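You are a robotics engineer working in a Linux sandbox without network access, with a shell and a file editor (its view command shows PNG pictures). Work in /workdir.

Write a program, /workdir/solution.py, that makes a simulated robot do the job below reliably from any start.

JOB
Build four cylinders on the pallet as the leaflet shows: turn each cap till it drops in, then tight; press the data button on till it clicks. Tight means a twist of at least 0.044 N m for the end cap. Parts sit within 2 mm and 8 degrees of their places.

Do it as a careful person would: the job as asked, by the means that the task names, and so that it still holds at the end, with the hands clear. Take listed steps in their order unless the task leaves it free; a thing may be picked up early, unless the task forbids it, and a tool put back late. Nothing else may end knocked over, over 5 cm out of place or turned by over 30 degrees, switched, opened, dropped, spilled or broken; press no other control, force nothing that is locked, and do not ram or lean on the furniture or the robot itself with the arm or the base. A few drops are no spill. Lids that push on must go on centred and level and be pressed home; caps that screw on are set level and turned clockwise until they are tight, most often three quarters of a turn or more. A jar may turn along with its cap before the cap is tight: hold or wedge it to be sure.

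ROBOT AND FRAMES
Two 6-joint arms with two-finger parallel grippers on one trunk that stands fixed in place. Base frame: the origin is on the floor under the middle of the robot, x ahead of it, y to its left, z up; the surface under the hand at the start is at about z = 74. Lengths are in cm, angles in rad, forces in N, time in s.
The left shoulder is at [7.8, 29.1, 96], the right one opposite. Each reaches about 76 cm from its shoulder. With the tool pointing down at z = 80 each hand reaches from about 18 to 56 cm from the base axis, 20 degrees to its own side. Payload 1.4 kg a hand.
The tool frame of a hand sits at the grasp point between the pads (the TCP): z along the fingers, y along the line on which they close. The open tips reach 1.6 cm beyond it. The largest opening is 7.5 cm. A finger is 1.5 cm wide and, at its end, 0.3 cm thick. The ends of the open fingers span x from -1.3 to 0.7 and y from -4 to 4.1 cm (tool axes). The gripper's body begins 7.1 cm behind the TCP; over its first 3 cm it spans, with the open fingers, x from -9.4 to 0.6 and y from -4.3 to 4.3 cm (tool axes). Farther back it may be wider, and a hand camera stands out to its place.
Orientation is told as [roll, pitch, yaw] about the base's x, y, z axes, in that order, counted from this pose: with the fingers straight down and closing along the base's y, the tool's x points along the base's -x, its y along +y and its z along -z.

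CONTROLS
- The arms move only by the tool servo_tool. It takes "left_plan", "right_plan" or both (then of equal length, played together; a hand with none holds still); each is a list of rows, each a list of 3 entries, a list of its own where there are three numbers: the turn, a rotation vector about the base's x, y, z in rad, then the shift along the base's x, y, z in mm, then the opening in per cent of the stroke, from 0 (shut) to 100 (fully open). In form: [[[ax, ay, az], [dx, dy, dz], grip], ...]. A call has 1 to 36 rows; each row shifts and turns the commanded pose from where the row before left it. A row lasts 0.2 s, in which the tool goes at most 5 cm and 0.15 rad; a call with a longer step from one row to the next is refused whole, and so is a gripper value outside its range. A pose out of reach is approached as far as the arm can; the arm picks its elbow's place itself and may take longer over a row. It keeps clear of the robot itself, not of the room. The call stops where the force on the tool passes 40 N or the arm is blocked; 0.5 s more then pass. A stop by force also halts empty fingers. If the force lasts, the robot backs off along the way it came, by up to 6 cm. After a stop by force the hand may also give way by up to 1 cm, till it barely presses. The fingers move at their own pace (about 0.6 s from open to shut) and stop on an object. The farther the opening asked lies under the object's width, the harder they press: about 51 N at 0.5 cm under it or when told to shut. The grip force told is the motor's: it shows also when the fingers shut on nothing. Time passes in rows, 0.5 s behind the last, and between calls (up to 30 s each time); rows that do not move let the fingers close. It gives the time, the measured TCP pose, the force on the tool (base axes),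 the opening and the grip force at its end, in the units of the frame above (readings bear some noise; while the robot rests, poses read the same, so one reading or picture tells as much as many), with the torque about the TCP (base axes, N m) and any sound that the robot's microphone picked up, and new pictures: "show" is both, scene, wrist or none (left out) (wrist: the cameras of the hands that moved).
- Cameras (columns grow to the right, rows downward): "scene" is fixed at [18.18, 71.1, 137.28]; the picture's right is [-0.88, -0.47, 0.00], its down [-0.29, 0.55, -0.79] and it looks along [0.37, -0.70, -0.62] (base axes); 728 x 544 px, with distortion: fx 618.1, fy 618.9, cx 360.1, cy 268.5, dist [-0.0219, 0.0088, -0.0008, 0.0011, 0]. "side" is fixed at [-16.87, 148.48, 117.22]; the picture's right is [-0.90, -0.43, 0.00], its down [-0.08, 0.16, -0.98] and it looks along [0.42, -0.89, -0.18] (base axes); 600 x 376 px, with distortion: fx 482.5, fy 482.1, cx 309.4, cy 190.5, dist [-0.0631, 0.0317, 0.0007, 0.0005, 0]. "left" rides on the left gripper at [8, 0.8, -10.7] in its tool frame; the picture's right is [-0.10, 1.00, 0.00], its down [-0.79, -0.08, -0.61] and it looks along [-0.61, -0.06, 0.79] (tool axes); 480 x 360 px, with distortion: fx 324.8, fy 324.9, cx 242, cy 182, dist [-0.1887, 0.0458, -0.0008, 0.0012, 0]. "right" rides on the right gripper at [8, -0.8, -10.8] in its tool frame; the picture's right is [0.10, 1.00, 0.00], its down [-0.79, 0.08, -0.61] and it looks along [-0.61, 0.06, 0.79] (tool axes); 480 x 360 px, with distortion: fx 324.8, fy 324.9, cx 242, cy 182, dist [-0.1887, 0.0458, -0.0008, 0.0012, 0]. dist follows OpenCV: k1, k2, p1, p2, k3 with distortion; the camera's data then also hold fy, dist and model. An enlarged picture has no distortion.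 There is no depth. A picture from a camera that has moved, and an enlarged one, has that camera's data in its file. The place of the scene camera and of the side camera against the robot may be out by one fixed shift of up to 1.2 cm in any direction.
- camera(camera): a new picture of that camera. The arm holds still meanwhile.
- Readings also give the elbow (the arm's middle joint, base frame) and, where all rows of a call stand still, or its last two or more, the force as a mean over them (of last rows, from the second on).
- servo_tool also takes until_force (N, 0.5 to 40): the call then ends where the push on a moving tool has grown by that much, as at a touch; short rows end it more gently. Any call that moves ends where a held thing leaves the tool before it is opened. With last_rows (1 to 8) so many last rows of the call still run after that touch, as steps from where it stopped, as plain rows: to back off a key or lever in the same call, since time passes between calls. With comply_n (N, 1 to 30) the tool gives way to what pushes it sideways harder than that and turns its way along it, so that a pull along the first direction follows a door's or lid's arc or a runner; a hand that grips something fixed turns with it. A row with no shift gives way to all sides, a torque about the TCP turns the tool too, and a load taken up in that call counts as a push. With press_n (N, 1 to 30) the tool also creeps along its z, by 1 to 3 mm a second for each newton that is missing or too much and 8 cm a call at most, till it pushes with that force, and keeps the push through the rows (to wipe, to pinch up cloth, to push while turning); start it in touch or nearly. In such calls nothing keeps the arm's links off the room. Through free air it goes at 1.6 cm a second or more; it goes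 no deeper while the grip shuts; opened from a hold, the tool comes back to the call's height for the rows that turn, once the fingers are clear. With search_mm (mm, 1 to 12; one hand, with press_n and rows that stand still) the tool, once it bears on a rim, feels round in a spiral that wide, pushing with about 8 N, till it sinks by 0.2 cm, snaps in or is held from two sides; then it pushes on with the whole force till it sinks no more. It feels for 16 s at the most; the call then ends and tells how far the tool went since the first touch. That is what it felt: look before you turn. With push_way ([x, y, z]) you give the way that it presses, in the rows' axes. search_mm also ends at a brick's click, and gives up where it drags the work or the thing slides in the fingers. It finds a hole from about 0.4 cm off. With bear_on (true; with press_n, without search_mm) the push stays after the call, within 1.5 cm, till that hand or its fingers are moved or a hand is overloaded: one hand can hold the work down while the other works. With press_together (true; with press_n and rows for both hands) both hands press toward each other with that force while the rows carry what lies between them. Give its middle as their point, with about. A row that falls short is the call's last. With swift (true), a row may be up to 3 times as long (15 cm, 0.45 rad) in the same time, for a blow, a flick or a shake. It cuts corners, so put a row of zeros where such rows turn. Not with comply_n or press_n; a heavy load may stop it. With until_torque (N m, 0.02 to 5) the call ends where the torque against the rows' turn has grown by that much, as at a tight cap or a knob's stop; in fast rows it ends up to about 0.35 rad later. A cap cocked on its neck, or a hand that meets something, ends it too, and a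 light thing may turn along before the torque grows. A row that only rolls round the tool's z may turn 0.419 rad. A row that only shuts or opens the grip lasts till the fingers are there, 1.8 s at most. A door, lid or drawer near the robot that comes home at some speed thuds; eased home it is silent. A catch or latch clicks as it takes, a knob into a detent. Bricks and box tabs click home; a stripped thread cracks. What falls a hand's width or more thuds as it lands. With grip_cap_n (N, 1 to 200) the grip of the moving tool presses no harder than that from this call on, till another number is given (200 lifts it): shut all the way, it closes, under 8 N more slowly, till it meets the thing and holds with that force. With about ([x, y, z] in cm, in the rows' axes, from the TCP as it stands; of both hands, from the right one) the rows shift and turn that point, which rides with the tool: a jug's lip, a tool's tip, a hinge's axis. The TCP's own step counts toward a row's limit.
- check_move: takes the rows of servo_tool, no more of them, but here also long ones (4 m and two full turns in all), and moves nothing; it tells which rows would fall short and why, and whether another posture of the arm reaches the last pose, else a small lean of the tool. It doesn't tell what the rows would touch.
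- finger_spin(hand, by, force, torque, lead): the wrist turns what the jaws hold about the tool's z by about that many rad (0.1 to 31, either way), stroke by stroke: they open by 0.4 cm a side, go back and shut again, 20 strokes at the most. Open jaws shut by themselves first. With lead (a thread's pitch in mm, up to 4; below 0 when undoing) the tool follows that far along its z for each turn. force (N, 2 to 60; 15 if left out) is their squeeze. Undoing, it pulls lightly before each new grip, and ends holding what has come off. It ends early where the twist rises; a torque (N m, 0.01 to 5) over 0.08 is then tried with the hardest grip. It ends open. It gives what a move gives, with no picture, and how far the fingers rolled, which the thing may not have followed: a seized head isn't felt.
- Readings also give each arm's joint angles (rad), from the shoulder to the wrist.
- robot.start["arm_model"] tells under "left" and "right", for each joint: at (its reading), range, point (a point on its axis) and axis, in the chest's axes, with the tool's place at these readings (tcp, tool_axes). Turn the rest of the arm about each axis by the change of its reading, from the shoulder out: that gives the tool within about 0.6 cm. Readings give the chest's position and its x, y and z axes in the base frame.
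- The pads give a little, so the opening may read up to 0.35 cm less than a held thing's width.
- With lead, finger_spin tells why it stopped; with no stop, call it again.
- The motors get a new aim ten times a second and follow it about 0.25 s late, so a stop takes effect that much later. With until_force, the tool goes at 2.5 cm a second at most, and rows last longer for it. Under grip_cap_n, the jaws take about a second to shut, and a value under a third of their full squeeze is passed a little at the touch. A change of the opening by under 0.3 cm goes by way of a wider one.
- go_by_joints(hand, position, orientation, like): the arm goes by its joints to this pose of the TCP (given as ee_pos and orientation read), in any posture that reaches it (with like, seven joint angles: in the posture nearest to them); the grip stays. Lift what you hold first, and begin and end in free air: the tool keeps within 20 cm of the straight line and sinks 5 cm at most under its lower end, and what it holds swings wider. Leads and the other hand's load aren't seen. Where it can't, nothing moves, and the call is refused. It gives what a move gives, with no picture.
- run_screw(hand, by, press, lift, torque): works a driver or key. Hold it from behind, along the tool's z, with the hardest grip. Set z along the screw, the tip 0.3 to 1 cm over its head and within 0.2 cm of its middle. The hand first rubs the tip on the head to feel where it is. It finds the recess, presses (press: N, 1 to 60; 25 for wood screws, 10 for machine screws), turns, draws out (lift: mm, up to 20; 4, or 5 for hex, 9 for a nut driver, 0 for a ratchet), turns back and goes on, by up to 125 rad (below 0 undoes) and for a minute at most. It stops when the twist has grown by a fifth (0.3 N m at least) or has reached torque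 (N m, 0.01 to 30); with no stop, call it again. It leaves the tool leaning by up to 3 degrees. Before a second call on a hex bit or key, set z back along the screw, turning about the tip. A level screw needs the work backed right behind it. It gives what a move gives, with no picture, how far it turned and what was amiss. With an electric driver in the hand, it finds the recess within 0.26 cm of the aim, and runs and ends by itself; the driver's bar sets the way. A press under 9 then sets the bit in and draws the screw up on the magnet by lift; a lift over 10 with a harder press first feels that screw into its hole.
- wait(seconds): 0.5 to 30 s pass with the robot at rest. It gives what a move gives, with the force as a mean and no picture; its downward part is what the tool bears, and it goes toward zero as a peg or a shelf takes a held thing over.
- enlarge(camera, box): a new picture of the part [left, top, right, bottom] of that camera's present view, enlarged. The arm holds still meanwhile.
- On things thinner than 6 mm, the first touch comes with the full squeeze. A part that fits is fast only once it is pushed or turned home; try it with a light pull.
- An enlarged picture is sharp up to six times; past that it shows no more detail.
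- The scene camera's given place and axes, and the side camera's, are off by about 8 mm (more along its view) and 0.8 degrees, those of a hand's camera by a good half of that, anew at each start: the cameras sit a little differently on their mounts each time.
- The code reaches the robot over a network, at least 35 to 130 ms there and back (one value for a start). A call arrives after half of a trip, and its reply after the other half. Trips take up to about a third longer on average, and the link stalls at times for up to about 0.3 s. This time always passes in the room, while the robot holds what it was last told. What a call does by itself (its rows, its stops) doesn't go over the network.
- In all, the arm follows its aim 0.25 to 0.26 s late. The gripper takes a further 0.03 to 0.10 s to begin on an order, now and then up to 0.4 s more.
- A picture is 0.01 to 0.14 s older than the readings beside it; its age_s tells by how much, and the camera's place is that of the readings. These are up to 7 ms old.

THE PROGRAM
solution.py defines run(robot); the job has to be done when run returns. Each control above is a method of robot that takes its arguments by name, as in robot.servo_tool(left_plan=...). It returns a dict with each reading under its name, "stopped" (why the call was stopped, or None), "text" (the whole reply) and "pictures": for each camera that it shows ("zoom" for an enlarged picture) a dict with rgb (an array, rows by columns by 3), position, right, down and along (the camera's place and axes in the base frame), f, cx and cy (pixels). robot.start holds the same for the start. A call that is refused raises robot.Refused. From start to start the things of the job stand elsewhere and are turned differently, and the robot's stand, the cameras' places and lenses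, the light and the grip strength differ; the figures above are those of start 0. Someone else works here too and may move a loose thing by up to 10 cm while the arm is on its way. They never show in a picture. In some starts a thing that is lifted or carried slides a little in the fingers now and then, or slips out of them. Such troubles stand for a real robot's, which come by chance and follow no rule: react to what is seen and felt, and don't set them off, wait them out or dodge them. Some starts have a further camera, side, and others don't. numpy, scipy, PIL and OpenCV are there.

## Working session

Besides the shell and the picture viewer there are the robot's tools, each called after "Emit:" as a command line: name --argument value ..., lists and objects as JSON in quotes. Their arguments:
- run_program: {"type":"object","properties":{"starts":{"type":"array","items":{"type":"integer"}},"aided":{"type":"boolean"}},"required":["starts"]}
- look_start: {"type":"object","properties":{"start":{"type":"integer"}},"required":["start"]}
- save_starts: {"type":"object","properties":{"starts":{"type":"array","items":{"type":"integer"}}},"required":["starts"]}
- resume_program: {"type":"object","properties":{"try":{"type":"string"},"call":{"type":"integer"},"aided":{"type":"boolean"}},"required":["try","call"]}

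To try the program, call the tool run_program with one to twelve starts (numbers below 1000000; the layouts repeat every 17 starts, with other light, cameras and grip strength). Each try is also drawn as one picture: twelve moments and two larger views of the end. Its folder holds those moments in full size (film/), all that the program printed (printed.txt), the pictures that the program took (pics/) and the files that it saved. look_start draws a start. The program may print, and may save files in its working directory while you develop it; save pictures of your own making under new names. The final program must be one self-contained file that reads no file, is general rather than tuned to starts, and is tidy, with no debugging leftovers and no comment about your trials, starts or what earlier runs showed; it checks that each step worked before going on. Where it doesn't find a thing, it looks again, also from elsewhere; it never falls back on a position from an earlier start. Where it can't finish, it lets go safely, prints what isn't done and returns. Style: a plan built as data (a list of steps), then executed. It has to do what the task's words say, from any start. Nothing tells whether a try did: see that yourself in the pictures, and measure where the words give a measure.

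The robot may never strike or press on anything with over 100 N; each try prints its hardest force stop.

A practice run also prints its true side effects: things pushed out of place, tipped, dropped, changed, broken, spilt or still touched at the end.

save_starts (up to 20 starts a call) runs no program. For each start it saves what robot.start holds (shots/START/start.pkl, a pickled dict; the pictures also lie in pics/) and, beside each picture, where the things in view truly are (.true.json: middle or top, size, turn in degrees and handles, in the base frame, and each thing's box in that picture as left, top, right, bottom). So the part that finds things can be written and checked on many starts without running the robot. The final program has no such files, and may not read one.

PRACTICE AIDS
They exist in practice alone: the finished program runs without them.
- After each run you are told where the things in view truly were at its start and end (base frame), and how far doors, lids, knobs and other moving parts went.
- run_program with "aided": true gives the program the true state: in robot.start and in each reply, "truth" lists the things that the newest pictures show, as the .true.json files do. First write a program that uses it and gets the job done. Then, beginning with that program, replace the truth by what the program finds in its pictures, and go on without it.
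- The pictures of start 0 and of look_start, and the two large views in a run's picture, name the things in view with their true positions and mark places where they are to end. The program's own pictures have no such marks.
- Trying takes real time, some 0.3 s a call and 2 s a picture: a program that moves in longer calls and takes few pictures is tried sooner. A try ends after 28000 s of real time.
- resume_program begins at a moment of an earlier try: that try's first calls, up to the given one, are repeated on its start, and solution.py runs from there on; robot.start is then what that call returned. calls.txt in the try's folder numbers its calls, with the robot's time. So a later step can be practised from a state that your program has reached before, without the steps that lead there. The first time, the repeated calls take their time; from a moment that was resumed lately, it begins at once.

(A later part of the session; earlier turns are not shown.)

```bash
cd /workdir; cat src/a_base.py; cat src/b_vision.py
```

```text
"""Builds four cylinders on the workpiece pallet, in the order of the leaflet.

Every part and the pallet are found by fitting their outlines to enlarged pictures. The arms'
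readings are only good for coarse moves, so each grasp and each fit is steered by the hand's own
camera, which sees the fingers, the held part and its place in one picture.

Lengths are in cm, angles in rad, in the robot's base frame.
"""
import copy
import functools
import itertools
from dataclasses import dataclass

import cv2
import numpy as np
from scipy.ndimage import gaussian_filter1d
from scipy.optimize import linear_sum_assignment
from scipy.spatial import ConvexHull
from scipy.spatial.transform import Rotation

PI = np.pi
UP = np.array([0.0, 0.0, 1.0])
DOWNWARD = np.diag([-1.0, 1.0, -1.0])      # the tool's axes with the fingers straight down
TABLE = 74.0
CRUISE = 86.5                              # the height at which the hands travel
HOVER = 5.0                                # the distance from which a part is looked at
WORK_AREA = ((16.5, 80.0), (-50.0, 50.0))
STATION = 30.0                             # from the middle of the work place to either yellow tape
BEAM = ((-20.0, -42.0, 0.0), (16.0, 42.0, 85.5))       # the corners of the robot's own frame

# The pallet, in its own frame, whose origin is the foot of the pin.
PLATE = 78.15
PLATE_HALF = (5.655, 8.385)
PLATE_CORNER = 1.02
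PLATE_THICKNESS = 1.45
POCKETS = ((3.357, 5.622), (-3.357, -5.622), (3.357, -5.622), (-3.357, 5.622))
POCKET_RADIUS = 2.09
POCKET_DEPTH = 0.7
BARREL_TOP = 1.8
PIN = len(POCKETS)                         # the pin counts as the fifth place

# The hand, in the tool frame.
STROKE = 7.5
TIP_Z, TIP_NEAR, TIP_FAR = 1.6, 0.55, -0.65
JOINTS = [0, 1, 3, 4, 5, 6]                # which of the joint readings belong to real joints
STIFFNESS = np.array([8e3, 8e3, 8e3, 1e3, 1e3, 1e3])   # of the joints, N cm per rad

# What the colour does across an edge, going outward: a gradient in RGB, or ANY.
ANY = np.zeros(3)
LIGHTER = np.full(3, 0.5)
DARKER = -LIGHTER


class Trouble(Exception):
    """A step did not go as it should."""


# ------------------------------------------------------------------------------------ geometry

def unit(v):
    return v / np.maximum(np.linalg.norm(v, axis=-1, keepdims=True), 1e-9)


def norm(v):
    return float(np.linalg.norm(v))


def wrap(angle):
    return (angle + PI) % (2 * PI) - PI


def rot(vector):
    return cv2.Rodrigues(np.asarray(vector, float))[0]


def rotvec(matrix):
    return Rotation.from_matrix(matrix).as_rotvec()


def heading(angle):
    return np.array([np.cos(angle), np.sin(angle), 0.0])


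def bearing(v):
    return float(np.arctan2(v[1], v[0]))


def turn_onto(a, b):
    """The shortest rotation that takes the direction a to the direction b."""
    axis = np.cross(a, b)
    return rot(unit(axis) * np.arctan2(norm(axis), a @ b))


def tool_axes(yaw, lean):
    """Fingers that close level and point down, leaning away from the robot toward the yaw."""
    return rot(UP * yaw) @ rot([0.0, -lean, 0.0]) @ DOWNWARD


def yaw_and_lean(axes):
    yaw = bearing(np.cross(axes[:, 1], UP))
    return yaw, float(np.arctan2(axes[:, 2] @ heading(yaw), -axes[2, 2]))


class Pose:
    """A rigid transform; `@` chains poses or maps points."""

    def __init__(self, p=(0.0, 0.0, 0.0), R=None):
        self.p = np.array(p, float)
        self.R = np.eye(3) if R is None else np.array(R, float)

    def __matmul__(self, other):
        if isinstance(other, Pose):
            return Pose(self.p + self.R @ other.p, self.R @ other.R)
        return np.asarray(other, float) @ self.R.T + self.p

    def inv(self):
        return Pose(-self.p @ self.R, self.R.T)

    def shifted(self, by):
        return Pose(self.p + by, self.R)

    def turned(self, rotation, about):
        return Pose(about + rotation @ (self.p - about), rotation @ self.R)

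    @property
    def axis(self):
        return self.R[:, 2]

    @property
    def tilt(self):
        return float(np.arccos(np.clip(self.R[2, 2], -1.0, 1.0)))


def circle(radius, z, count=12):
    angles = np.arange(count) * 2 * PI / count
    return np.stack([radius * np.cos(angles), radius * np.sin(angles), np.full(count, z)], 1)


def solid(points, margin=0.0):
    """The convex hull of the points, as rows [n, d] with n.x + d <= 0 inside."""
    planes = np.unique(ConvexHull(points).equations.round(5), axis=0)
    return planes - [0.0, 0.0, 0.0, margin]


def drum(pose, radius, low, high):
    """A cylinder about the pose's axis, as a solid."""
    normals = np.vstack([circle(1.0, 0.0, 16), UP, -UP]) @ pose.R.T
    reach = np.r_[np.full(16, radius), high, -low]
    return np.column_stack([normals, -normals @ pose.p - reach])


def hidden(points, eye, solids):
    """Which of the points lie behind or inside one of the solids, seen from the eye."""
    result = np.zeros(len(points), bool)
    for planes in solids:
        outside = points @ planes[:, :3].T + planes[:, 3]
        slope = (eye - points) @ planes[:, :3].T
        crossing = -outside / np.where(np.abs(slope) < 1e-9, 1e-9, slope)
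        enters = np.where(slope < 0, crossing, 0.0).max(1).clip(0.0)
        leaves = np.where(slope >= 0, crossing, 1.0).min(1).clip(None, 1.0)
        result |= enters < leaves
    return result


# ------------------------------------------------------------------------------------ outlines
# An outline is an array of samples [point, tangent, outward, cue] in the thing's own frame.

def arc(radius, z, cue, middle=0.0, half=PI, centre=(0.0, 0.0)):
    count = max(8, int(half / PI * (20 + 16 * radius)))
    angles = middle + half * ((2 * np.arange(count) + 1) / count - 1)
    outward = np.stack([np.cos(angles), np.sin(angles), np.zeros(count)], 1)
    return np.hstack([np.r_[centre, z] + radius * outward, np.cross(UP, outward), outward,
                      np.tile(cue, (count, 1))])


def segment(a, b, outward, cue, count=10):
    a, b = np.array(a, float), np.array(b, float)
    points = a + (np.arange(count)[:, None] + 0.5) / count * (b - a)
    return np.hstack([points, np.tile(np.r_[unit(b - a), outward, cue], (count, 1))])


def round_outline(edges, eye, centre=(0.0, 0.0, 0.0)):
    """The outline of a turned part; its near and far arcs and its flanks face the eye."""
    centre = np.array(centre, float)
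    toward = bearing(eye - centre)
    pieces = []
    for where, radius, z, cue in edges:
        spread = np.arccos(min(radius / max(norm((eye - centre)[:2]), 1e-3), 0.95))
        if where == "flanks":
            for outward in (heading(toward + spread), heading(toward - spread)):
                pieces.append(segment(radius * outward + UP * z[0], radius * outward + UP * z[1],
                                      outward, cue, int(4 + 4 * (z[1] - z[0]))))
        else:
            middle, half = {"ring": (0.0, PI), "near": (toward, 0.92 * spread),
                            "far": (toward + PI, 0.97 * (PI - spread))}[where]
            pieces.append(arc(radius, z, cue, middle, half))
    outline = np.vstack(pieces)
    outline[:, :3] += centre
    return outline


def coil_outline(count=240):
    """The spring's wire: three and a half rising turns, and a level half turn at either end."""
    turns = np.linspace(0.0, 4.5, count)
    outward = np.stack([np.cos(2 * PI * turns), np.sin(2 * PI * turns), np.zeros(count)], 1)
    points = 0.705 * outward + np.outer(np.interp(turns, [0.5, 4.0], [0.04, 1.56]), UP)
    return np.hstack([points, unit(np.gradient(points, axis=0)), outward, np.zeros((count, 3))])


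def pallet_outline(filled, eye):
    """The plate, by its lower edge on the near sides, and each pocket or what stands in it."""
    (hx, hy), corner = PLATE_HALF, PLATE_CORNER
    half = np.array([[hx, corner - hy, 0], [hx, hy - corner, 0], [hx - corner, hy, 0], [corner - hx, hy, 0]])
    corners = np.vstack([half, -half])
    pieces = []
    for a, b in zip(corners, np.roll(corners, -1, 0)):
        outward = unit(np.cross(b - a, UP))
        down, cue = (UP * PLATE_THICKNESS, DARKER) if (eye - a) @ outward > 0 else (0.0, ANY)
        pieces.append(segment(a - down, b - down, outward, cue, int(2 + 2 * norm(b - a))))
    for centre, parts in zip(POCKETS, filled):
        if not parts:
            pieces.append(arc(POCKET_RADIUS, 0.0, LIGHTER, centre=centre))
            continue
        edges = [("near", 2.055, POCKET_DEPTH, ANY), ("flanks", 2.0, (0.9, 2.3), ANY)]
        edges += ([("far", 2.0, POCKET_DEPTH + CAP.seat + CAP.height, ANY)] if parts[-1] is CAP
                  else [("far", 2.0, 2.5, ANY), ("ring", 1.258, 2.32, DARKER)])
        pieces.append(round_outline(edges, eye, np.r_[centre, -POCKET_DEPTH]))
    return np.vstack(pieces + [round_outline(kind.edges[:3], eye) for kind in filled[PIN]])


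def pallet_solids(pose, filled):
    """What stands on the pallet and hides its edges."""
    solids = [drum(pose @ Pose(np.r_[centre, 0.0]), 1.88, 0.0, 2.2 if parts[-1] is CAP else 1.7)
              for centre, parts in zip(POCKETS, filled) if parts]
    return solids + [drum(pose, 1.0, 0.1, 1.15)] * bool(filled[PIN])


def finger_corners(side, width):
    """One finger, as the corners of a convex body in the tool frame."""
    corners = np.array([[TIP_NEAR, 0, TIP_Z], [TIP_FAR, 0, TIP_Z], [TIP_NEAR, 0.29, TIP_Z],
                        [TIP_FAR, 0.25, TIP_Z], [0.6, 0.76, -1.1], [-3.1, 0.3, -1.1],
                        [0.6, 0, -1.1], [-3.1, 0, -1.1]])
    root = np.array([[0.7, 0, -6.4], [0.7, 2.9, -6.4], [-8.0, 0, -6.4], [-8.0, 1.5, -6.4]])
    return [(body + [0, width / 2, 0]) * [1, side, 1]
            for body in (corners, np.vstack([corners[4:], root]))]


def finger_outline(width):
    pieces = []
    for s in (1, -1):
        y = s * width / 2
        tip, knee, root = (np.array(corner) for corner in (
            [TIP_NEAR, y + s * 0.29, TIP_Z], [0.6, y + s * 0.76, -1.1], [0.65, y + s * 1.76, -3.5]))
        pieces += [segment(tip + 0.1 * (knee - tip), knee + 0.1 * (tip - knee), [0, s, 0], LIGHTER, 16),
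                   segment(knee + 0.1 * (root - knee), root, [0, s, 0], LIGHTER, 16),
                   segment([TIP_NEAR, y + s * 0.05, TIP_Z], [TIP_NEAR, y + s * 0.22, TIP_Z], UP, LIGHTER, 5)]
    return np.vstack(pieces)


# --------------------------------------------------------------------------------------- parts

@dataclass(eq=False)
class Kind:
    """A kind of part. Its own frame lies in the middle of its underside."""
    name: str
    count: int
    radius: float
    height: float
    width: float               # between the fingers
    bite: float                # how far the fingertips reach below its top
    squeeze: float             # N
    span: float                # the opening at which the fingertips bear on its top
    mouth: float               # its height over the plate when it meets the rim of its place,
    let_go: float              # when the fingers may open,
    seat: float                # and when it is home
    hue: tuple = None          # degrees
    pallor: float = 0.4        # the least saturation of its colour
    edges: tuple = ()          # (where, radius, z, cue); none for the coil
    bodies: tuple = ()         # (radius, low, high) of what hides its own edges
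    foot: float = 0.0          # the height from which it has its full radius

    def outline(self, eye):
        return round_outline(self.edges, eye) if self.edges else coil_outline()

    def solids(self, pose):
        return [drum(pose, *body) for body in self.bodies]

    def ball(self, place, margin):
        """A ball about the part as it stands at the place."""
        return place + UP * self.height / 2, np.hypot(self.radius, self.height / 2) + margin

    def hull(self, pose, margin=0.0):
        return drum(pose, self.radius + margin, self.foot - margin, self.height + margin)


def barrel(name, hue, pallor, bore):
    return Kind(name, count=2, radius=2.0, height=2.5, width=4.0, bite=1.2, squeeze=30.0, span=3.3,
                mouth=0.0, let_go=-POCKET_DEPTH, seat=-POCKET_DEPTH, hue=hue, pallor=pallor, edges=(
                    ("flanks", 2.0, (0.2, 2.3), ANY), ("near", 2.0, 0.06, ANY), ("far", 1.995, 2.5, ANY),
                    ("near", 2.005, 2.48, ANY), ("ring", 1.258, 2.32, DARKER), ("ring", bore, 2.295, LIGHTER)))


def piston(name, hue, radius):
    return Kind(name, count=2, radius=radius, height=2.2, width=0.82, bite=0.7, squeeze=15.0, span=0.1,
                mouth=1.62, let_go=0.8, seat=-0.43, hue=hue, bodies=((0.36, 0.5, 2.1),), edges=(
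                    ("flanks", 0.407, (0.7, 2.0), ANY), ("near", radius, 0.01, ANY),
                    ("far", radius, 0.43, ANY), ("ring", 0.149, 2.2, ANY), ("far", 0.36, 2.18, ANY)))


WIDE_BARREL = barrel("wide-bore barrel", (13, 31), 0.5, 1.028)
NARROW_BARREL = barrel("narrow-bore barrel", (112, 162), 0.33, 0.83)
LARGE_PISTON = piston("large piston", (-14, 11), 1.0)
SMALL_PISTON = piston("small piston", (30, 50), 0.793)
SPRING = Kind("spring", count=4, radius=0.75, height=1.6, width=1.5, bite=0.55, squeeze=14.0, span=1.1,
              mouth=1.78, let_go=1.05, seat=0.0, hue=(29, 50), pallor=0.17)
BUTTON = Kind("data button", count=1, radius=1.11, height=1.34, width=2.2, bite=0.65, squeeze=40.0, span=0.6,
              mouth=0.62, let_go=0.0, seat=0.0, hue=(46, 66), edges=(
                  ("flanks", 1.108, (0.2, 1.1), ANY), ("near", 1.108, 0.02, ANY), ("far", 1.108, 1.23, ANY),
                  ("ring", 0.604, 1.34, DARKER), ("ring", 0.701, 1.34, LIGHTER)))
CAP = Kind("end cap", count=4, radius=2.0, height=0.8, width=4.0, bite=0.25, squeeze=30.0, span=2.0,
           mouth=1.82, let_go=1.82, seat=1.45, foot=0.47, edges=(
               ("far", 2.023, 0.778, ANY), ("near", 2.023, 0.755, ANY), ("near", 2.023, 0.45, ANY),
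               ("near", 0.472, 0.77, ANY)))
KINDS = (BUTTON, WIDE_BARREL, NARROW_BARREL, LARGE_PISTON, SMALL_PISTON, SPRING, CAP)


# -------------------------------------------------------------------------------------- seeing

class Shot:
    """An enlarged picture, which has no distortion, and the pose of the camera that took it."""

    def __init__(self, picture, camera):
        self.rgb = np.asarray(picture["rgb"], np.float32)
        self.camera = camera
        self.f = float(picture["f"])
        self.centre = np.array([picture["cx"], picture["cy"]], float)
        self.size = np.array(self.rgb.shape[1::-1])
        self.tones = None

    def project(self, points):
        seen = (np.asarray(points, float) - self.camera.p) @ self.camera.R
        return seen[..., :2] / np.maximum(seen[..., 2:], 1e-3) * self.f + self.centre

    def on_plane(self, pixel, z):
        """The point at height z that shows at the pixel; far away if the ray does not sink."""
        ray = self.camera.R @ np.r_[(np.asarray(pixel) - self.centre) / self.f, 1.0]
        return self.camera.p + ray * (z - self.camera.p[2]) / min(ray[2], -1e-3)

    def scale(self, point):
        """Pixels to the cm at the point."""
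< truncated lines 351-463 >
...:
            return Match(start)
        slopes, miss, span = np.vstack(rows), np.concatenate(misses), np.concatenate(reaches)
        found, miss = np.isfinite(miss), np.nan_to_num(miss)
        if share is None:
            return Match(pose, float((found & (np.abs(miss) < 0.45 * span)).mean()), len(miss))
        off = np.r_[(pose.p - prior.p) @ pose.R, rotvec(prior.R.T @ pose.R)]
        step = np.zeros(6)
        for tight in (1.0, 0.5, 0.33, 0.25):
            noise = np.maximum(tight * span, 0.7)
            trust = found / (1 + ((miss - slopes @ step) / noise) ** 2) ** 2 / noise ** 2
            trust *= min(1.0, 120 / len(miss))
            step = np.linalg.solve(slopes.T @ (slopes * trust[:, None]) + np.diag(weight),
                                   slopes.T @ (trust * miss) - weight * off)
        pose = pose @ Pose(step[:3], rot(step[3:]))


def best_shift(shot, image, outline, pose, solids, radius, plane):
    """Slides the outline in the plane of two axes; returns its best score and the pose that has it."""
    points, _, normals, cues = visible_part(shot, outline, pose, solids)
    if len(points) < 8:
        return 0.0, pose
    scale = shot.scale(pose.p)
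    pace = max(1.0, 0.035 * scale, radius * scale / 22)
    steps = np.arange(-np.ceil(radius * scale / pace), np.ceil(radius * scale / pace) + 1) * pace / scale
    shifts = np.stack(np.meshgrid(steps, steps), -1).reshape(-1, 2) @ plane.T
    places = shot.project(points[:, None] + shifts[None])
    if image.ndim == 2:
        strength = sample(image, places)
    else:
        soft = cv2.GaussianBlur(image, (0, 0), 0.6 * pace)
        aside = pace * normals[:, None]
        strength = edge_strength(sample(soft, places + aside) - sample(soft, places - aside), cues)
    score = (strength / (np.abs(strength) + 14.0)).mean(0)
    score -= 0.03 * (shifts ** 2).sum(1) / steps[-1] ** 2
    return float(score.max()), pose.shifted(shifts[score.argmax()])


def fit_part(shot, kind, guess, spread, radius, solids=()):
    """Fits a part that lies within `radius` of the guess, as the shot sees it."""
    image = shot.rgb if kind.edges else shot.wire(guess.p)
    spins = [0.0] if kind.edges or radius < 0.25 else np.arange(12) * PI / 6
    outline = kind.outline(guess.inv() @ shot.camera.p)
    starts = [best_shift(shot, image, outline, guess @ Pose(R=rot(UP * spin)),
                         kind.solids(guess) + list(solids), radius, shot.camera.R[:, :2]) for spin in spins]
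    view = shot, image, kind.outline, lambda pose: kind.solids(pose) + list(solids)
    matches = [fit([view], start, Pose(guess.p, start.R), spread, 0.14 if kind.edges else 0.1)
               for _, start in sorted(starts, key=lambda s: -s[0])[:3]]
    return max(matches, key=lambda match: match.quality)


def fit_pallet(shots, filled, guess, spread, reach, solids=()):
    views = [(shot, shot.rgb, lambda eye: pallet_outline(filled, eye),
              lambda pose: pallet_solids(pose, filled) + list(solids)) for shot in shots]
    return fit(views, guess, guess, spread, reach)


def settle_pallet(shot, filled, guess, solids):
    """Fits the pallet from a rough guess."""
    for reach in (0.6, 0.45, 0.3):
        match = fit_pallet([shot], filled, guess, [1, 1, 1.5, 0.06, 0.06, 0.06], reach, solids)
        guess = match.pose
    return match


def pallet_near(shot, filled, guess, solids):
    """The best match of the pallet within 3 cm and 7 degrees of the guess, however much is hidden."""
    outline = pallet_outline(filled, guess.inv() @ shot.camera.p)
    poses = [guess @ Pose(R=rot(UP * yaw)) for yaw in np.linspace(-0.12, 0.12, 9)]
    starts = [best_shift(shot, shot.rgb, outline, pose, pallet_solids(pose, filled) + solids, 3.0, pose.R[:, :2])
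              for pose in poses]
    best = Match(guess)
    for _, start in sorted(starts, key=lambda start: -start[0])[:4]:
        if not best.good(0.8):
            best = max(best, settle_pallet(shot, filled, start, solids), key=lambda match: match.quality)
    return best


def ring_scores(shot, xs, ys, z, radius, cue):
    """For each point of a level plane, how much of a circle about it is an edge (0 to 1).

    The cue is 1 where the outside is the lighter, -1 where it is the darker, 0 for any change.
    """
    pace = xs[1] - xs[0]
    flat, shown = shot.from_above(xs, ys, z)
    flat = cv2.GaussianBlur(flat, (0, 0), 0.9)
    slope = cv2.Sobel(flat, -1, 0, 1) + 1j * cv2.Sobel(flat, -1, 1, 0)
    slope = slope.mean(2) if cue else (slope ** 2).mean(2)
    slope *= shown / (np.abs(slope) + (14.0 if cue else 400.0))
    offsets = np.arange(-int(radius / pace) - 3, int(radius / pace) + 4) * pace
    around = offsets[:, None] + 1j * offsets[None, :]
    band = np.exp(-((np.abs(around) - radius) / pace) ** 2)
    kernel = band / band.sum() * np.exp(1j * np.angle(around) * (1 if cue else 2)) * (cue or 1)
    return sum(cv2.filter2D(part(slope).astype(np.float32), -1, part(kernel).astype(np.float32),
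                            borderType=cv2.BORDER_CONSTANT) for part in (np.real, np.imag))


def peaks(scores, apart, least, most):
    """The places of the highest local maxima."""
    top = (scores >= cv2.dilate(scores, np.ones((apart, apart)))) & (scores > least)
    places = np.argwhere(top)
    chosen = []
    for place in places[np.argsort(-scores[top])]:
        if all(np.abs(place - other).max() > apart // 2 for other in chosen):
            chosen.append(place)
        if len(chosen) == most:
            break
    return chosen


def pallet_candidates(shot, filled, area, most=2):
    """Scores and poses within the area at which the pockets, or what is in them, match the picture."""
    pace, rim = 0.15, 60
    xs, ys = (np.arange(low - rim * pace, high + rim * pace, pace) for low, high in area)
    looks = [(PLATE, POCKET_RADIUS, 1) if not parts
             else (PLATE - POCKET_DEPTH + 2.8, 2.0, -1) if parts[-1] is CAP
             else (PLATE - POCKET_DEPTH + 2.5, 1.95, 0) for parts in filled[:PIN]]
    rings = {}
    for look in set(looks):
        scores = ring_scores(shot, xs, ys, *look)
        rings[look] = cv2.dilate(scores, np.ones((5, 5))) + 0.2 * cv2.blur(scores, (3, 3))
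    best = np.full((len(xs) - 2 * rim, len(ys) - 2 * rim), -9.0, np.float32)
    yaws = np.zeros_like(best)
    for yaw in np.arange(0.0, 2 * PI, 0.04):
        total = 0.0
        for look, centre in zip(looks, POCKETS):
            i, j = (rim + (rot(UP * yaw) @ np.r_[centre, 0.0])[:2] / pace).round().astype(int)
            total = total + rings[look][i:i + best.shape[0], j:j + best.shape[1]]
        yaws[total > best] = yaw
        best = np.maximum(best, total)
    return [(best[i, j], Pose([xs[i + rim], ys[j + rim], PLATE], rot(UP * yaws[i, j])))
            for i, j in peaks(best, 13, 0.7, most)]


def station_middle(shot, pallet):
    """The y midway between the two yellow tapes; the pallet's, if they do not show."""
    xs, ys = pallet.p[0] + np.arange(-15.0, 15.0, 0.5), pallet.p[1] + np.arange(-45.0, 45.0, 0.25)
    pixels = shot.project(np.stack(np.broadcast_arrays(xs[:, None], ys[None, :], TABLE), -1))
    hue, saturation, _ = (sample(tone, pixels) for tone in shot.colours())
    yellow = ((np.abs(hue - 56) < 12) & (saturation > 0.35) & shot.shows(pixels)).mean(0)
    yellow, apart = gaussian_filter1d(yellow, 2.0), int(2 * STATION / 0.25)
    both = yellow[:-apart] + yellow[apart:]
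    return float(ys[both.argmax()] + STATION if both.max() > 0.25 else pallet.p[1])


def around(point, reach):
    return [(value - reach, value + reach) for value in point[:2]]


def cap_candidates(shot, area):
    pace = 0.1
    xs, ys = (np.arange(low - 2.5, high + 2.5, pace) for low, high in area)
    z = TABLE + CAP.height
    rims = cv2.dilate(ring_scores(shot, xs, ys, z, 1.97, -1), np.ones((3, 3)))
    holes = cv2.dilate(ring_scores(shot, xs, ys, z, 0.45, 1), np.ones((5, 5)))
    return [np.array([xs[i], ys[j], TABLE]) for i, j in peaks(np.minimum(rims, holes), 25, 0.33, 8)]


def candidates(shot, kind, area=WORK_AREA):
    """Places on the table within the area where the picture suggests a part of this kind."""
    if kind is CAP:
        return cap_candidates(shot, area)
    hue, saturation, value = shot.colours()
    mask = ((hue > kind.hue[0]) & (hue < kind.hue[1]) & (saturation > kind.pallor)
            & (value * saturation > 14)).astype(np.uint8)
    middle = TABLE + 0.45 * kind.height
    scale = shot.scale(shot.on_plane(shot.size * [0.5, 0.3], middle))
    gap = int((0.6 if kind is SPRING else 0.25) * scale) * 2 + 1
    mask = cv2.morphologyEx(mask, cv2.MORPH_CLOSE, cv2.getStructuringElement(cv2.MORPH_ELLIPSE, (gap, gap)))
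    if kind in (BUTTON, SPRING):       # their colour is near that of the tape on the table
        depth = cv2.distanceTransform(mask, cv2.DIST_L2, 5)
        spots = [(place[::-1], depth[tuple(place)] ** 2 * PI)
                 for place in peaks(depth, int(kind.radius * scale) * 2 + 1, 0.3 * kind.radius * scale, 30)]
    else:
        _, _, stats, centres = cv2.connectedComponentsWithStats(mask)
        spots = zip(centres[1:], stats[1:, cv2.CC_STAT_AREA])
    places = []
    for pixel, size in spots:
        point = shot.on_plane(pixel, middle)
        share = size / (PI * (kind.radius * shot.scale(point)) ** 2)
        if ((0.5 if kind is BUTTON else 0.3) < share < 2.8
                and all(low < value < high for value, (low, high) in zip(point, area))):
            places.append(np.r_[point[:2], TABLE])
    return places


def has_its_colour(shot, kind, pose):
    """Whether the part's top, where it is fitted, has the colour of its kind."""
    if kind is SPRING:
        points = coil_outline()[:, :3]
    else:
        radius, z = {CAP: (1.2, 0.8), BUTTON: (0.85, 1.33), WIDE_BARREL: (1.87, 2.5),
                     NARROW_BARREL: (1.87, 2.5)}.get(kind, (0.7 * kind.radius, 0.42))
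        points = circle(radius, z, 24)
    pixels = shot.project(pose @ points)[None]
    hue, saturation, value = (sample(tone, pixels)[0] for tone in shot.colours())
    if kind is CAP:
        around = sample(shot.colours()[2], shot.project(pose @ circle(2.9, 0.0, 24))[None])
        return bool(np.median(saturation) < 0.2 and np.median(value) > np.percentile(around, 40))
    return bool(((hue > kind.hue[0] - 3) & (hue < kind.hue[1] + 3)
                 & (saturation > 0.8 * kind.pallor)).mean() > 0.45)


def told_pose(picture):
    """The pose of a picture's camera, as the robot tells it."""
    u, _, v = np.linalg.svd(np.array([picture[axis] for axis in ("right", "down", "along")]).T)
    return Pose(picture["position"], u @ v)


class Eye:
    """A camera that takes enlarged pictures. Its pose is put right by level things that it sees."""

    def __init__(self, robot, name):
        picture = robot.start["pictures"][name]
        self.robot, self.name = robot, name
        self.camera = told_pose(picture)
        self.f = float(picture["f"])
        self.centre = np.array([picture["cx"], picture["cy"]], float)
        self.bulge = np.array(picture.get("dist", np.zeros(2)))[:2]
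        self.size = np.array(np.shape(picture["rgb"])[1::-1], float)

    def enlarge(self, middle, width):
        half = self.size / 2 * np.clip(width / self.size[0], 1 / 6, 1.0)
        middle = np.clip(middle, half, self.size - half)
        box = [int(round(value)) for value in np.r_[middle - half, middle + half]]
        picture = self.robot.enlarge(camera=self.name, box=box)["pictures"]["zoom"]
        return Shot(picture, self.viewpoint(picture))

    def viewpoint(self, picture):
        return self.camera

    def pixel(self, point):
        seen = self.camera.inv() @ point
        flat = seen[:2] / max(seen[2], 1.0)
        square = min(flat @ flat, 1.5)
        return self.centre + self.f * flat * (1 + self.bulge[0] * square + self.bulge[1] * square ** 2)

    def look(self, *balls):
        """The whole view, or the part of it that holds these (middle, radius) balls."""
        if not balls:
            return self.enlarge(self.size / 2, self.size[0])
        corners = np.array([self.pixel(middle) + side * radius * self.f / norm(middle - self.camera.p)
                            for middle, radius in balls for side in (1, -1)])
        return self.enlarge((corners.min(0) + corners.max(0)) / 2,
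                            (np.ptp(corners, axis=0) / self.size).max() * self.size[0])

    def solids(self):
        """What of the robot itself hides the view."""
        return []

    def level(self, seen, z):
        """Takes note that a thing seen at this pose stands upright at z; returns its true pose."""
        turn = turn_onto(seen.axis, UP)
        change = Pose().turned(turn, seen.p).shifted(UP * (z - seen.p[2]))
        self.camera = change @ self.camera
        return change @ seen

    def grounded(self, point):
        """Where the line of sight through the point meets the table."""
        ray = point - self.camera.p
        return self.camera.p + ray * (TABLE - self.camera.p[2]) / ray[2]

    def find_pallet(self, shot, filled, area, facing):
        """The best match of the pallet within the area, turned by halves so as to face that way."""
        best, askew = Match(Pose()), copy.copy(shot)
        for tilts in ([UP * 0.0], circle(0.07, 0.0, 6)):   # the camera may be tilted against its reading
            guesses = []
            for tilt in tilts:
                change = Pose().turned(rot(tilt), shot.camera.p)
                askew.camera = change @ shot.camera
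                guesses += [(score, change.inv() @ pose) for score, pose in pallet_candidates(askew, filled, area)]
            for _, guess in sorted(guesses, key=lambda guess: -guess[0])[:4]:
                if guess.R[:, 0] @ facing < 0:
                    guess = guess @ Pose(R=rot(UP * PI))
                close = self.look((guess.p, 10.0)) if shot.scale(guess.p) < 12 else shot
                match = settle_pallet(close, filled, guess, self.solids())
                if match.samples > 80 and match.quality > best.quality:
                    best = match
                if best.good(0.7):
                    return best
        return best

    def examine(self, shot, kind, place, slack):
        """The match of a part that stands about at this place on the table, or None."""
        if shot.scale(place) < 24 / kind.radius or not shot.shows(shot.project(place), 2.5 * shot.scale(place)):
            shot = self.look(kind.ball(place, 0.7))
        match = fit_part(shot, kind, Pose(place), [slack, slack, slack, 0.04, 0.04, 1.0], 0.6, self.solids())
        if match.good(0.35) and not match.good(0.8):
            again = fit_part(shot, kind, match.pose, [slack, slack, slack, 0.04, 0.04, 1.0], 0.3, self.solids())
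            match = max(match, again, key=lambda m: m.quality)
        upright = match.pose.tilt < 0.15 and abs(match.pose.p[2] - TABLE) < 3 * slack ** 2 + 0.2
        return match if match.good(0.68) and upright and has_its_colour(shot, kind, match.pose) else None
```

```bash
cd /workdir; sed -n 25,145p src/b_vision.py
```

```text
    def scale(self, point):
        """Pixels to the cm at the point."""
        return self.f / max((point - self.camera.p) @ self.camera.axis, 1.0)

    def shows(self, pixels, margin=4.0):
        return ((pixels > margin) & (pixels < self.size - 1 - margin)).all(-1)

    def colours(self):
        """Hue (degrees, -60 to 300), saturation and value, with the colour cast taken out."""
        if self.tones is None:
            rgb = cv2.GaussianBlur(self.rgb, (0, 0), 0.7)
            few = rgb[::4, ::4].reshape(-1, 3)
            grey = few[(np.ptp(few, axis=1) < 0.16 * few.max(1)) & (few.max(1) > 90)]
            if len(grey) > 200:
                cast = np.median(grey, 0)
                rgb = rgb * np.clip(cast.mean() / cast, 0.94, 1.06).astype(np.float32)
            hue, saturation, value = cv2.split(cv2.cvtColor(rgb, cv2.COLOR_RGB2HSV))
            self.tones = (hue + 60) % 360 - 60, saturation, value
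        return self.tones

    def wire(self, point):
        """A picture in which brass wire near the point stands out as ridges."""
        hue, saturation, _ = self.colours()
        brass = 100 * np.exp(-((hue - 40) / 12) ** 4) * np.clip(saturation / 0.45, 0, 1) ** 2
        thick = max(0.028 * self.scale(point), 0.7)
        return cv2.GaussianBlur(brass, (0, 0), thick) - cv2.GaussianBlur(brass, (0, 0), 2.5 * thick)

    def from_above(self, xs, ys, z):
        """The picture laid flat on a level plane: rows along x, columns along y."""
        grid = np.stack(np.broadcast_arrays(xs[:, None], ys[None, :], z), -1)
        pixels = self.project(grid)
        return sample(self.rgb, pixels), self.shows(pixels)


def sample(image, pixels):
    pixels = np.clip(pixels, -1e4, 1e4).astype(np.float32)
    return cv2.remap(image, pixels[..., 0], pixels[..., 1], cv2.INTER_LINEAR,
                     borderMode=cv2.BORDER_REPLICATE)


def visible_part(shot, outline, pose, solids):
    """The samples that the shot shows: their points, pixels, outward normals and cues."""
    points = pose @ outline[:, :3]
    pixels = shot.project(points)
    along = unit(shot.project(points + 0.01 * outline[:, 3:6] @ pose.R.T) - pixels)
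    normals = along[:, ::-1] * [1, -1]
    outward = shot.project(points + 0.01 * outline[:, 6:9] @ pose.R.T) - pixels
    normals *= np.where((outward * normals).sum(1) < 0, -1, 1)[:, None]
    keep = shot.shows(pixels) & ~hidden(points, shot.camera.p, solids)
    return points[keep], pixels[keep], normals[keep], outline[keep, 9:]


def edge_strength(gradient, cues):
    """How well colour gradients [sample, place, rgb] match the samples' cues."""
    return np.where(cues.any(1)[:, None], (gradient * cues[:, None]).sum(2),
                    0.8 * np.linalg.norm(gradient, axis=2))


def nearest_edges(image, pixels, normals, cues, reach):
    """How far along each normal the best edge (in a grey picture: ridge) lies; NaN for none."""
    steps = np.arange(-np.ceil(reach) - 3, np.ceil(reach) + 3.1, 0.5)
    across = pixels[:, None] + steps[None, :, None] * normals[:, None]
    along = (normals[:, ::-1] * [1, -1])[:, None]
    profile = sum(sample(image, across + k * along) for k in (-1.5, 0.0, 1.5)) / 3
    if image.ndim == 2:
        strength = gaussian_filter1d(profile, 1.5, axis=1)
    else:
        strength = edge_strength(2 * gaussian_filter1d(profile, 2.0, axis=1, order=1), cues)
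    before, here, after = strength[:, :-2], strength[:, 1:-1], strength[:, 2:]
    steps = steps[1:-1]
    peak = (here >= before) & (here > after) & (here > 1.6) & (np.abs(steps) <= reach)
    score = np.where(peak, np.sqrt(np.abs(here)) * np.exp(-1.5 * (steps / reach) ** 2), 0.0)
    best = np.arange(len(pixels)), score.argmax(1)
    bend = np.minimum(before[best] - 2 * here[best] + after[best], -1e-6)
    found = steps[best[1]] + 0.25 * (before[best] - after[best]) / bend
    return np.where(score[best] > 0, found, np.nan)


@dataclass
class Match:
    """A fitted pose; `quality` is the share of the visible outline that lies on edges."""
    pose: Pose
    quality: float = 0.0
    samples: int = 0

    @property
    def weight(self):
        return (self.quality - 0.45) * self.samples

    def good(self, least=0.55):
        return self.quality >= least and self.samples >= 18


def fit(views, start, prior, spread, reach):
    """Pulls outlines onto the edges in pictures.

    A view is (shot, image, outline_for(eye), solids_for(pose)). The pose is kept near the prior
    by `spread`: three lengths and three angles in the thing's own axes. `reach` is in cm.
    """
    pose, weight = start, np.asarray(spread, float) ** -2
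    for share in (1.0, 1.0, 0.6, 0.4, 0.25, 0.0, 0.0, None):
        rows, misses, reaches = [], [], []
        for shot, image, outline_for, solids_for in views:
            points, pixels, normals, cues = visible_part(
                shot, outline_for(pose.inv() @ shot.camera.p), pose, solids_for(pose))
            if len(points) < 8:
                continue
            span = max(2.5, max((share or 0.0) * reach, 0.04) * shot.scale(pose.p))
            motions = [np.broadcast_to(a, points.shape) for a in pose.R.T]
            motions += [np.cross(a, points - pose.p) for a in pose.R.T]
            rows.append(np.stack([((shot.project(points + 1e-3 * m) - pixels) * normals).sum(1)
                                  for m in motions], 1) * 1e3)
            misses.append(nearest_edges(image, pixels, normals, cues, span))
            reaches.append(np.full(len(points), span))
        if not rows:
            return Match(start)
        slopes, miss, span = np.vstack(rows), np.concatenate(misses), np.concatenate(reaches)
        found, miss = np.isfinite(miss), np.nan_to_num(miss)
        if share is None:
            return Match(pose, float((found & (np.abs(miss) < 0.45 * span)).mean()), len(miss))
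        off = np.r_[(pose.p - prior.p) @ pose.R, rotvec(prior.R.T @ pose.R)]
```

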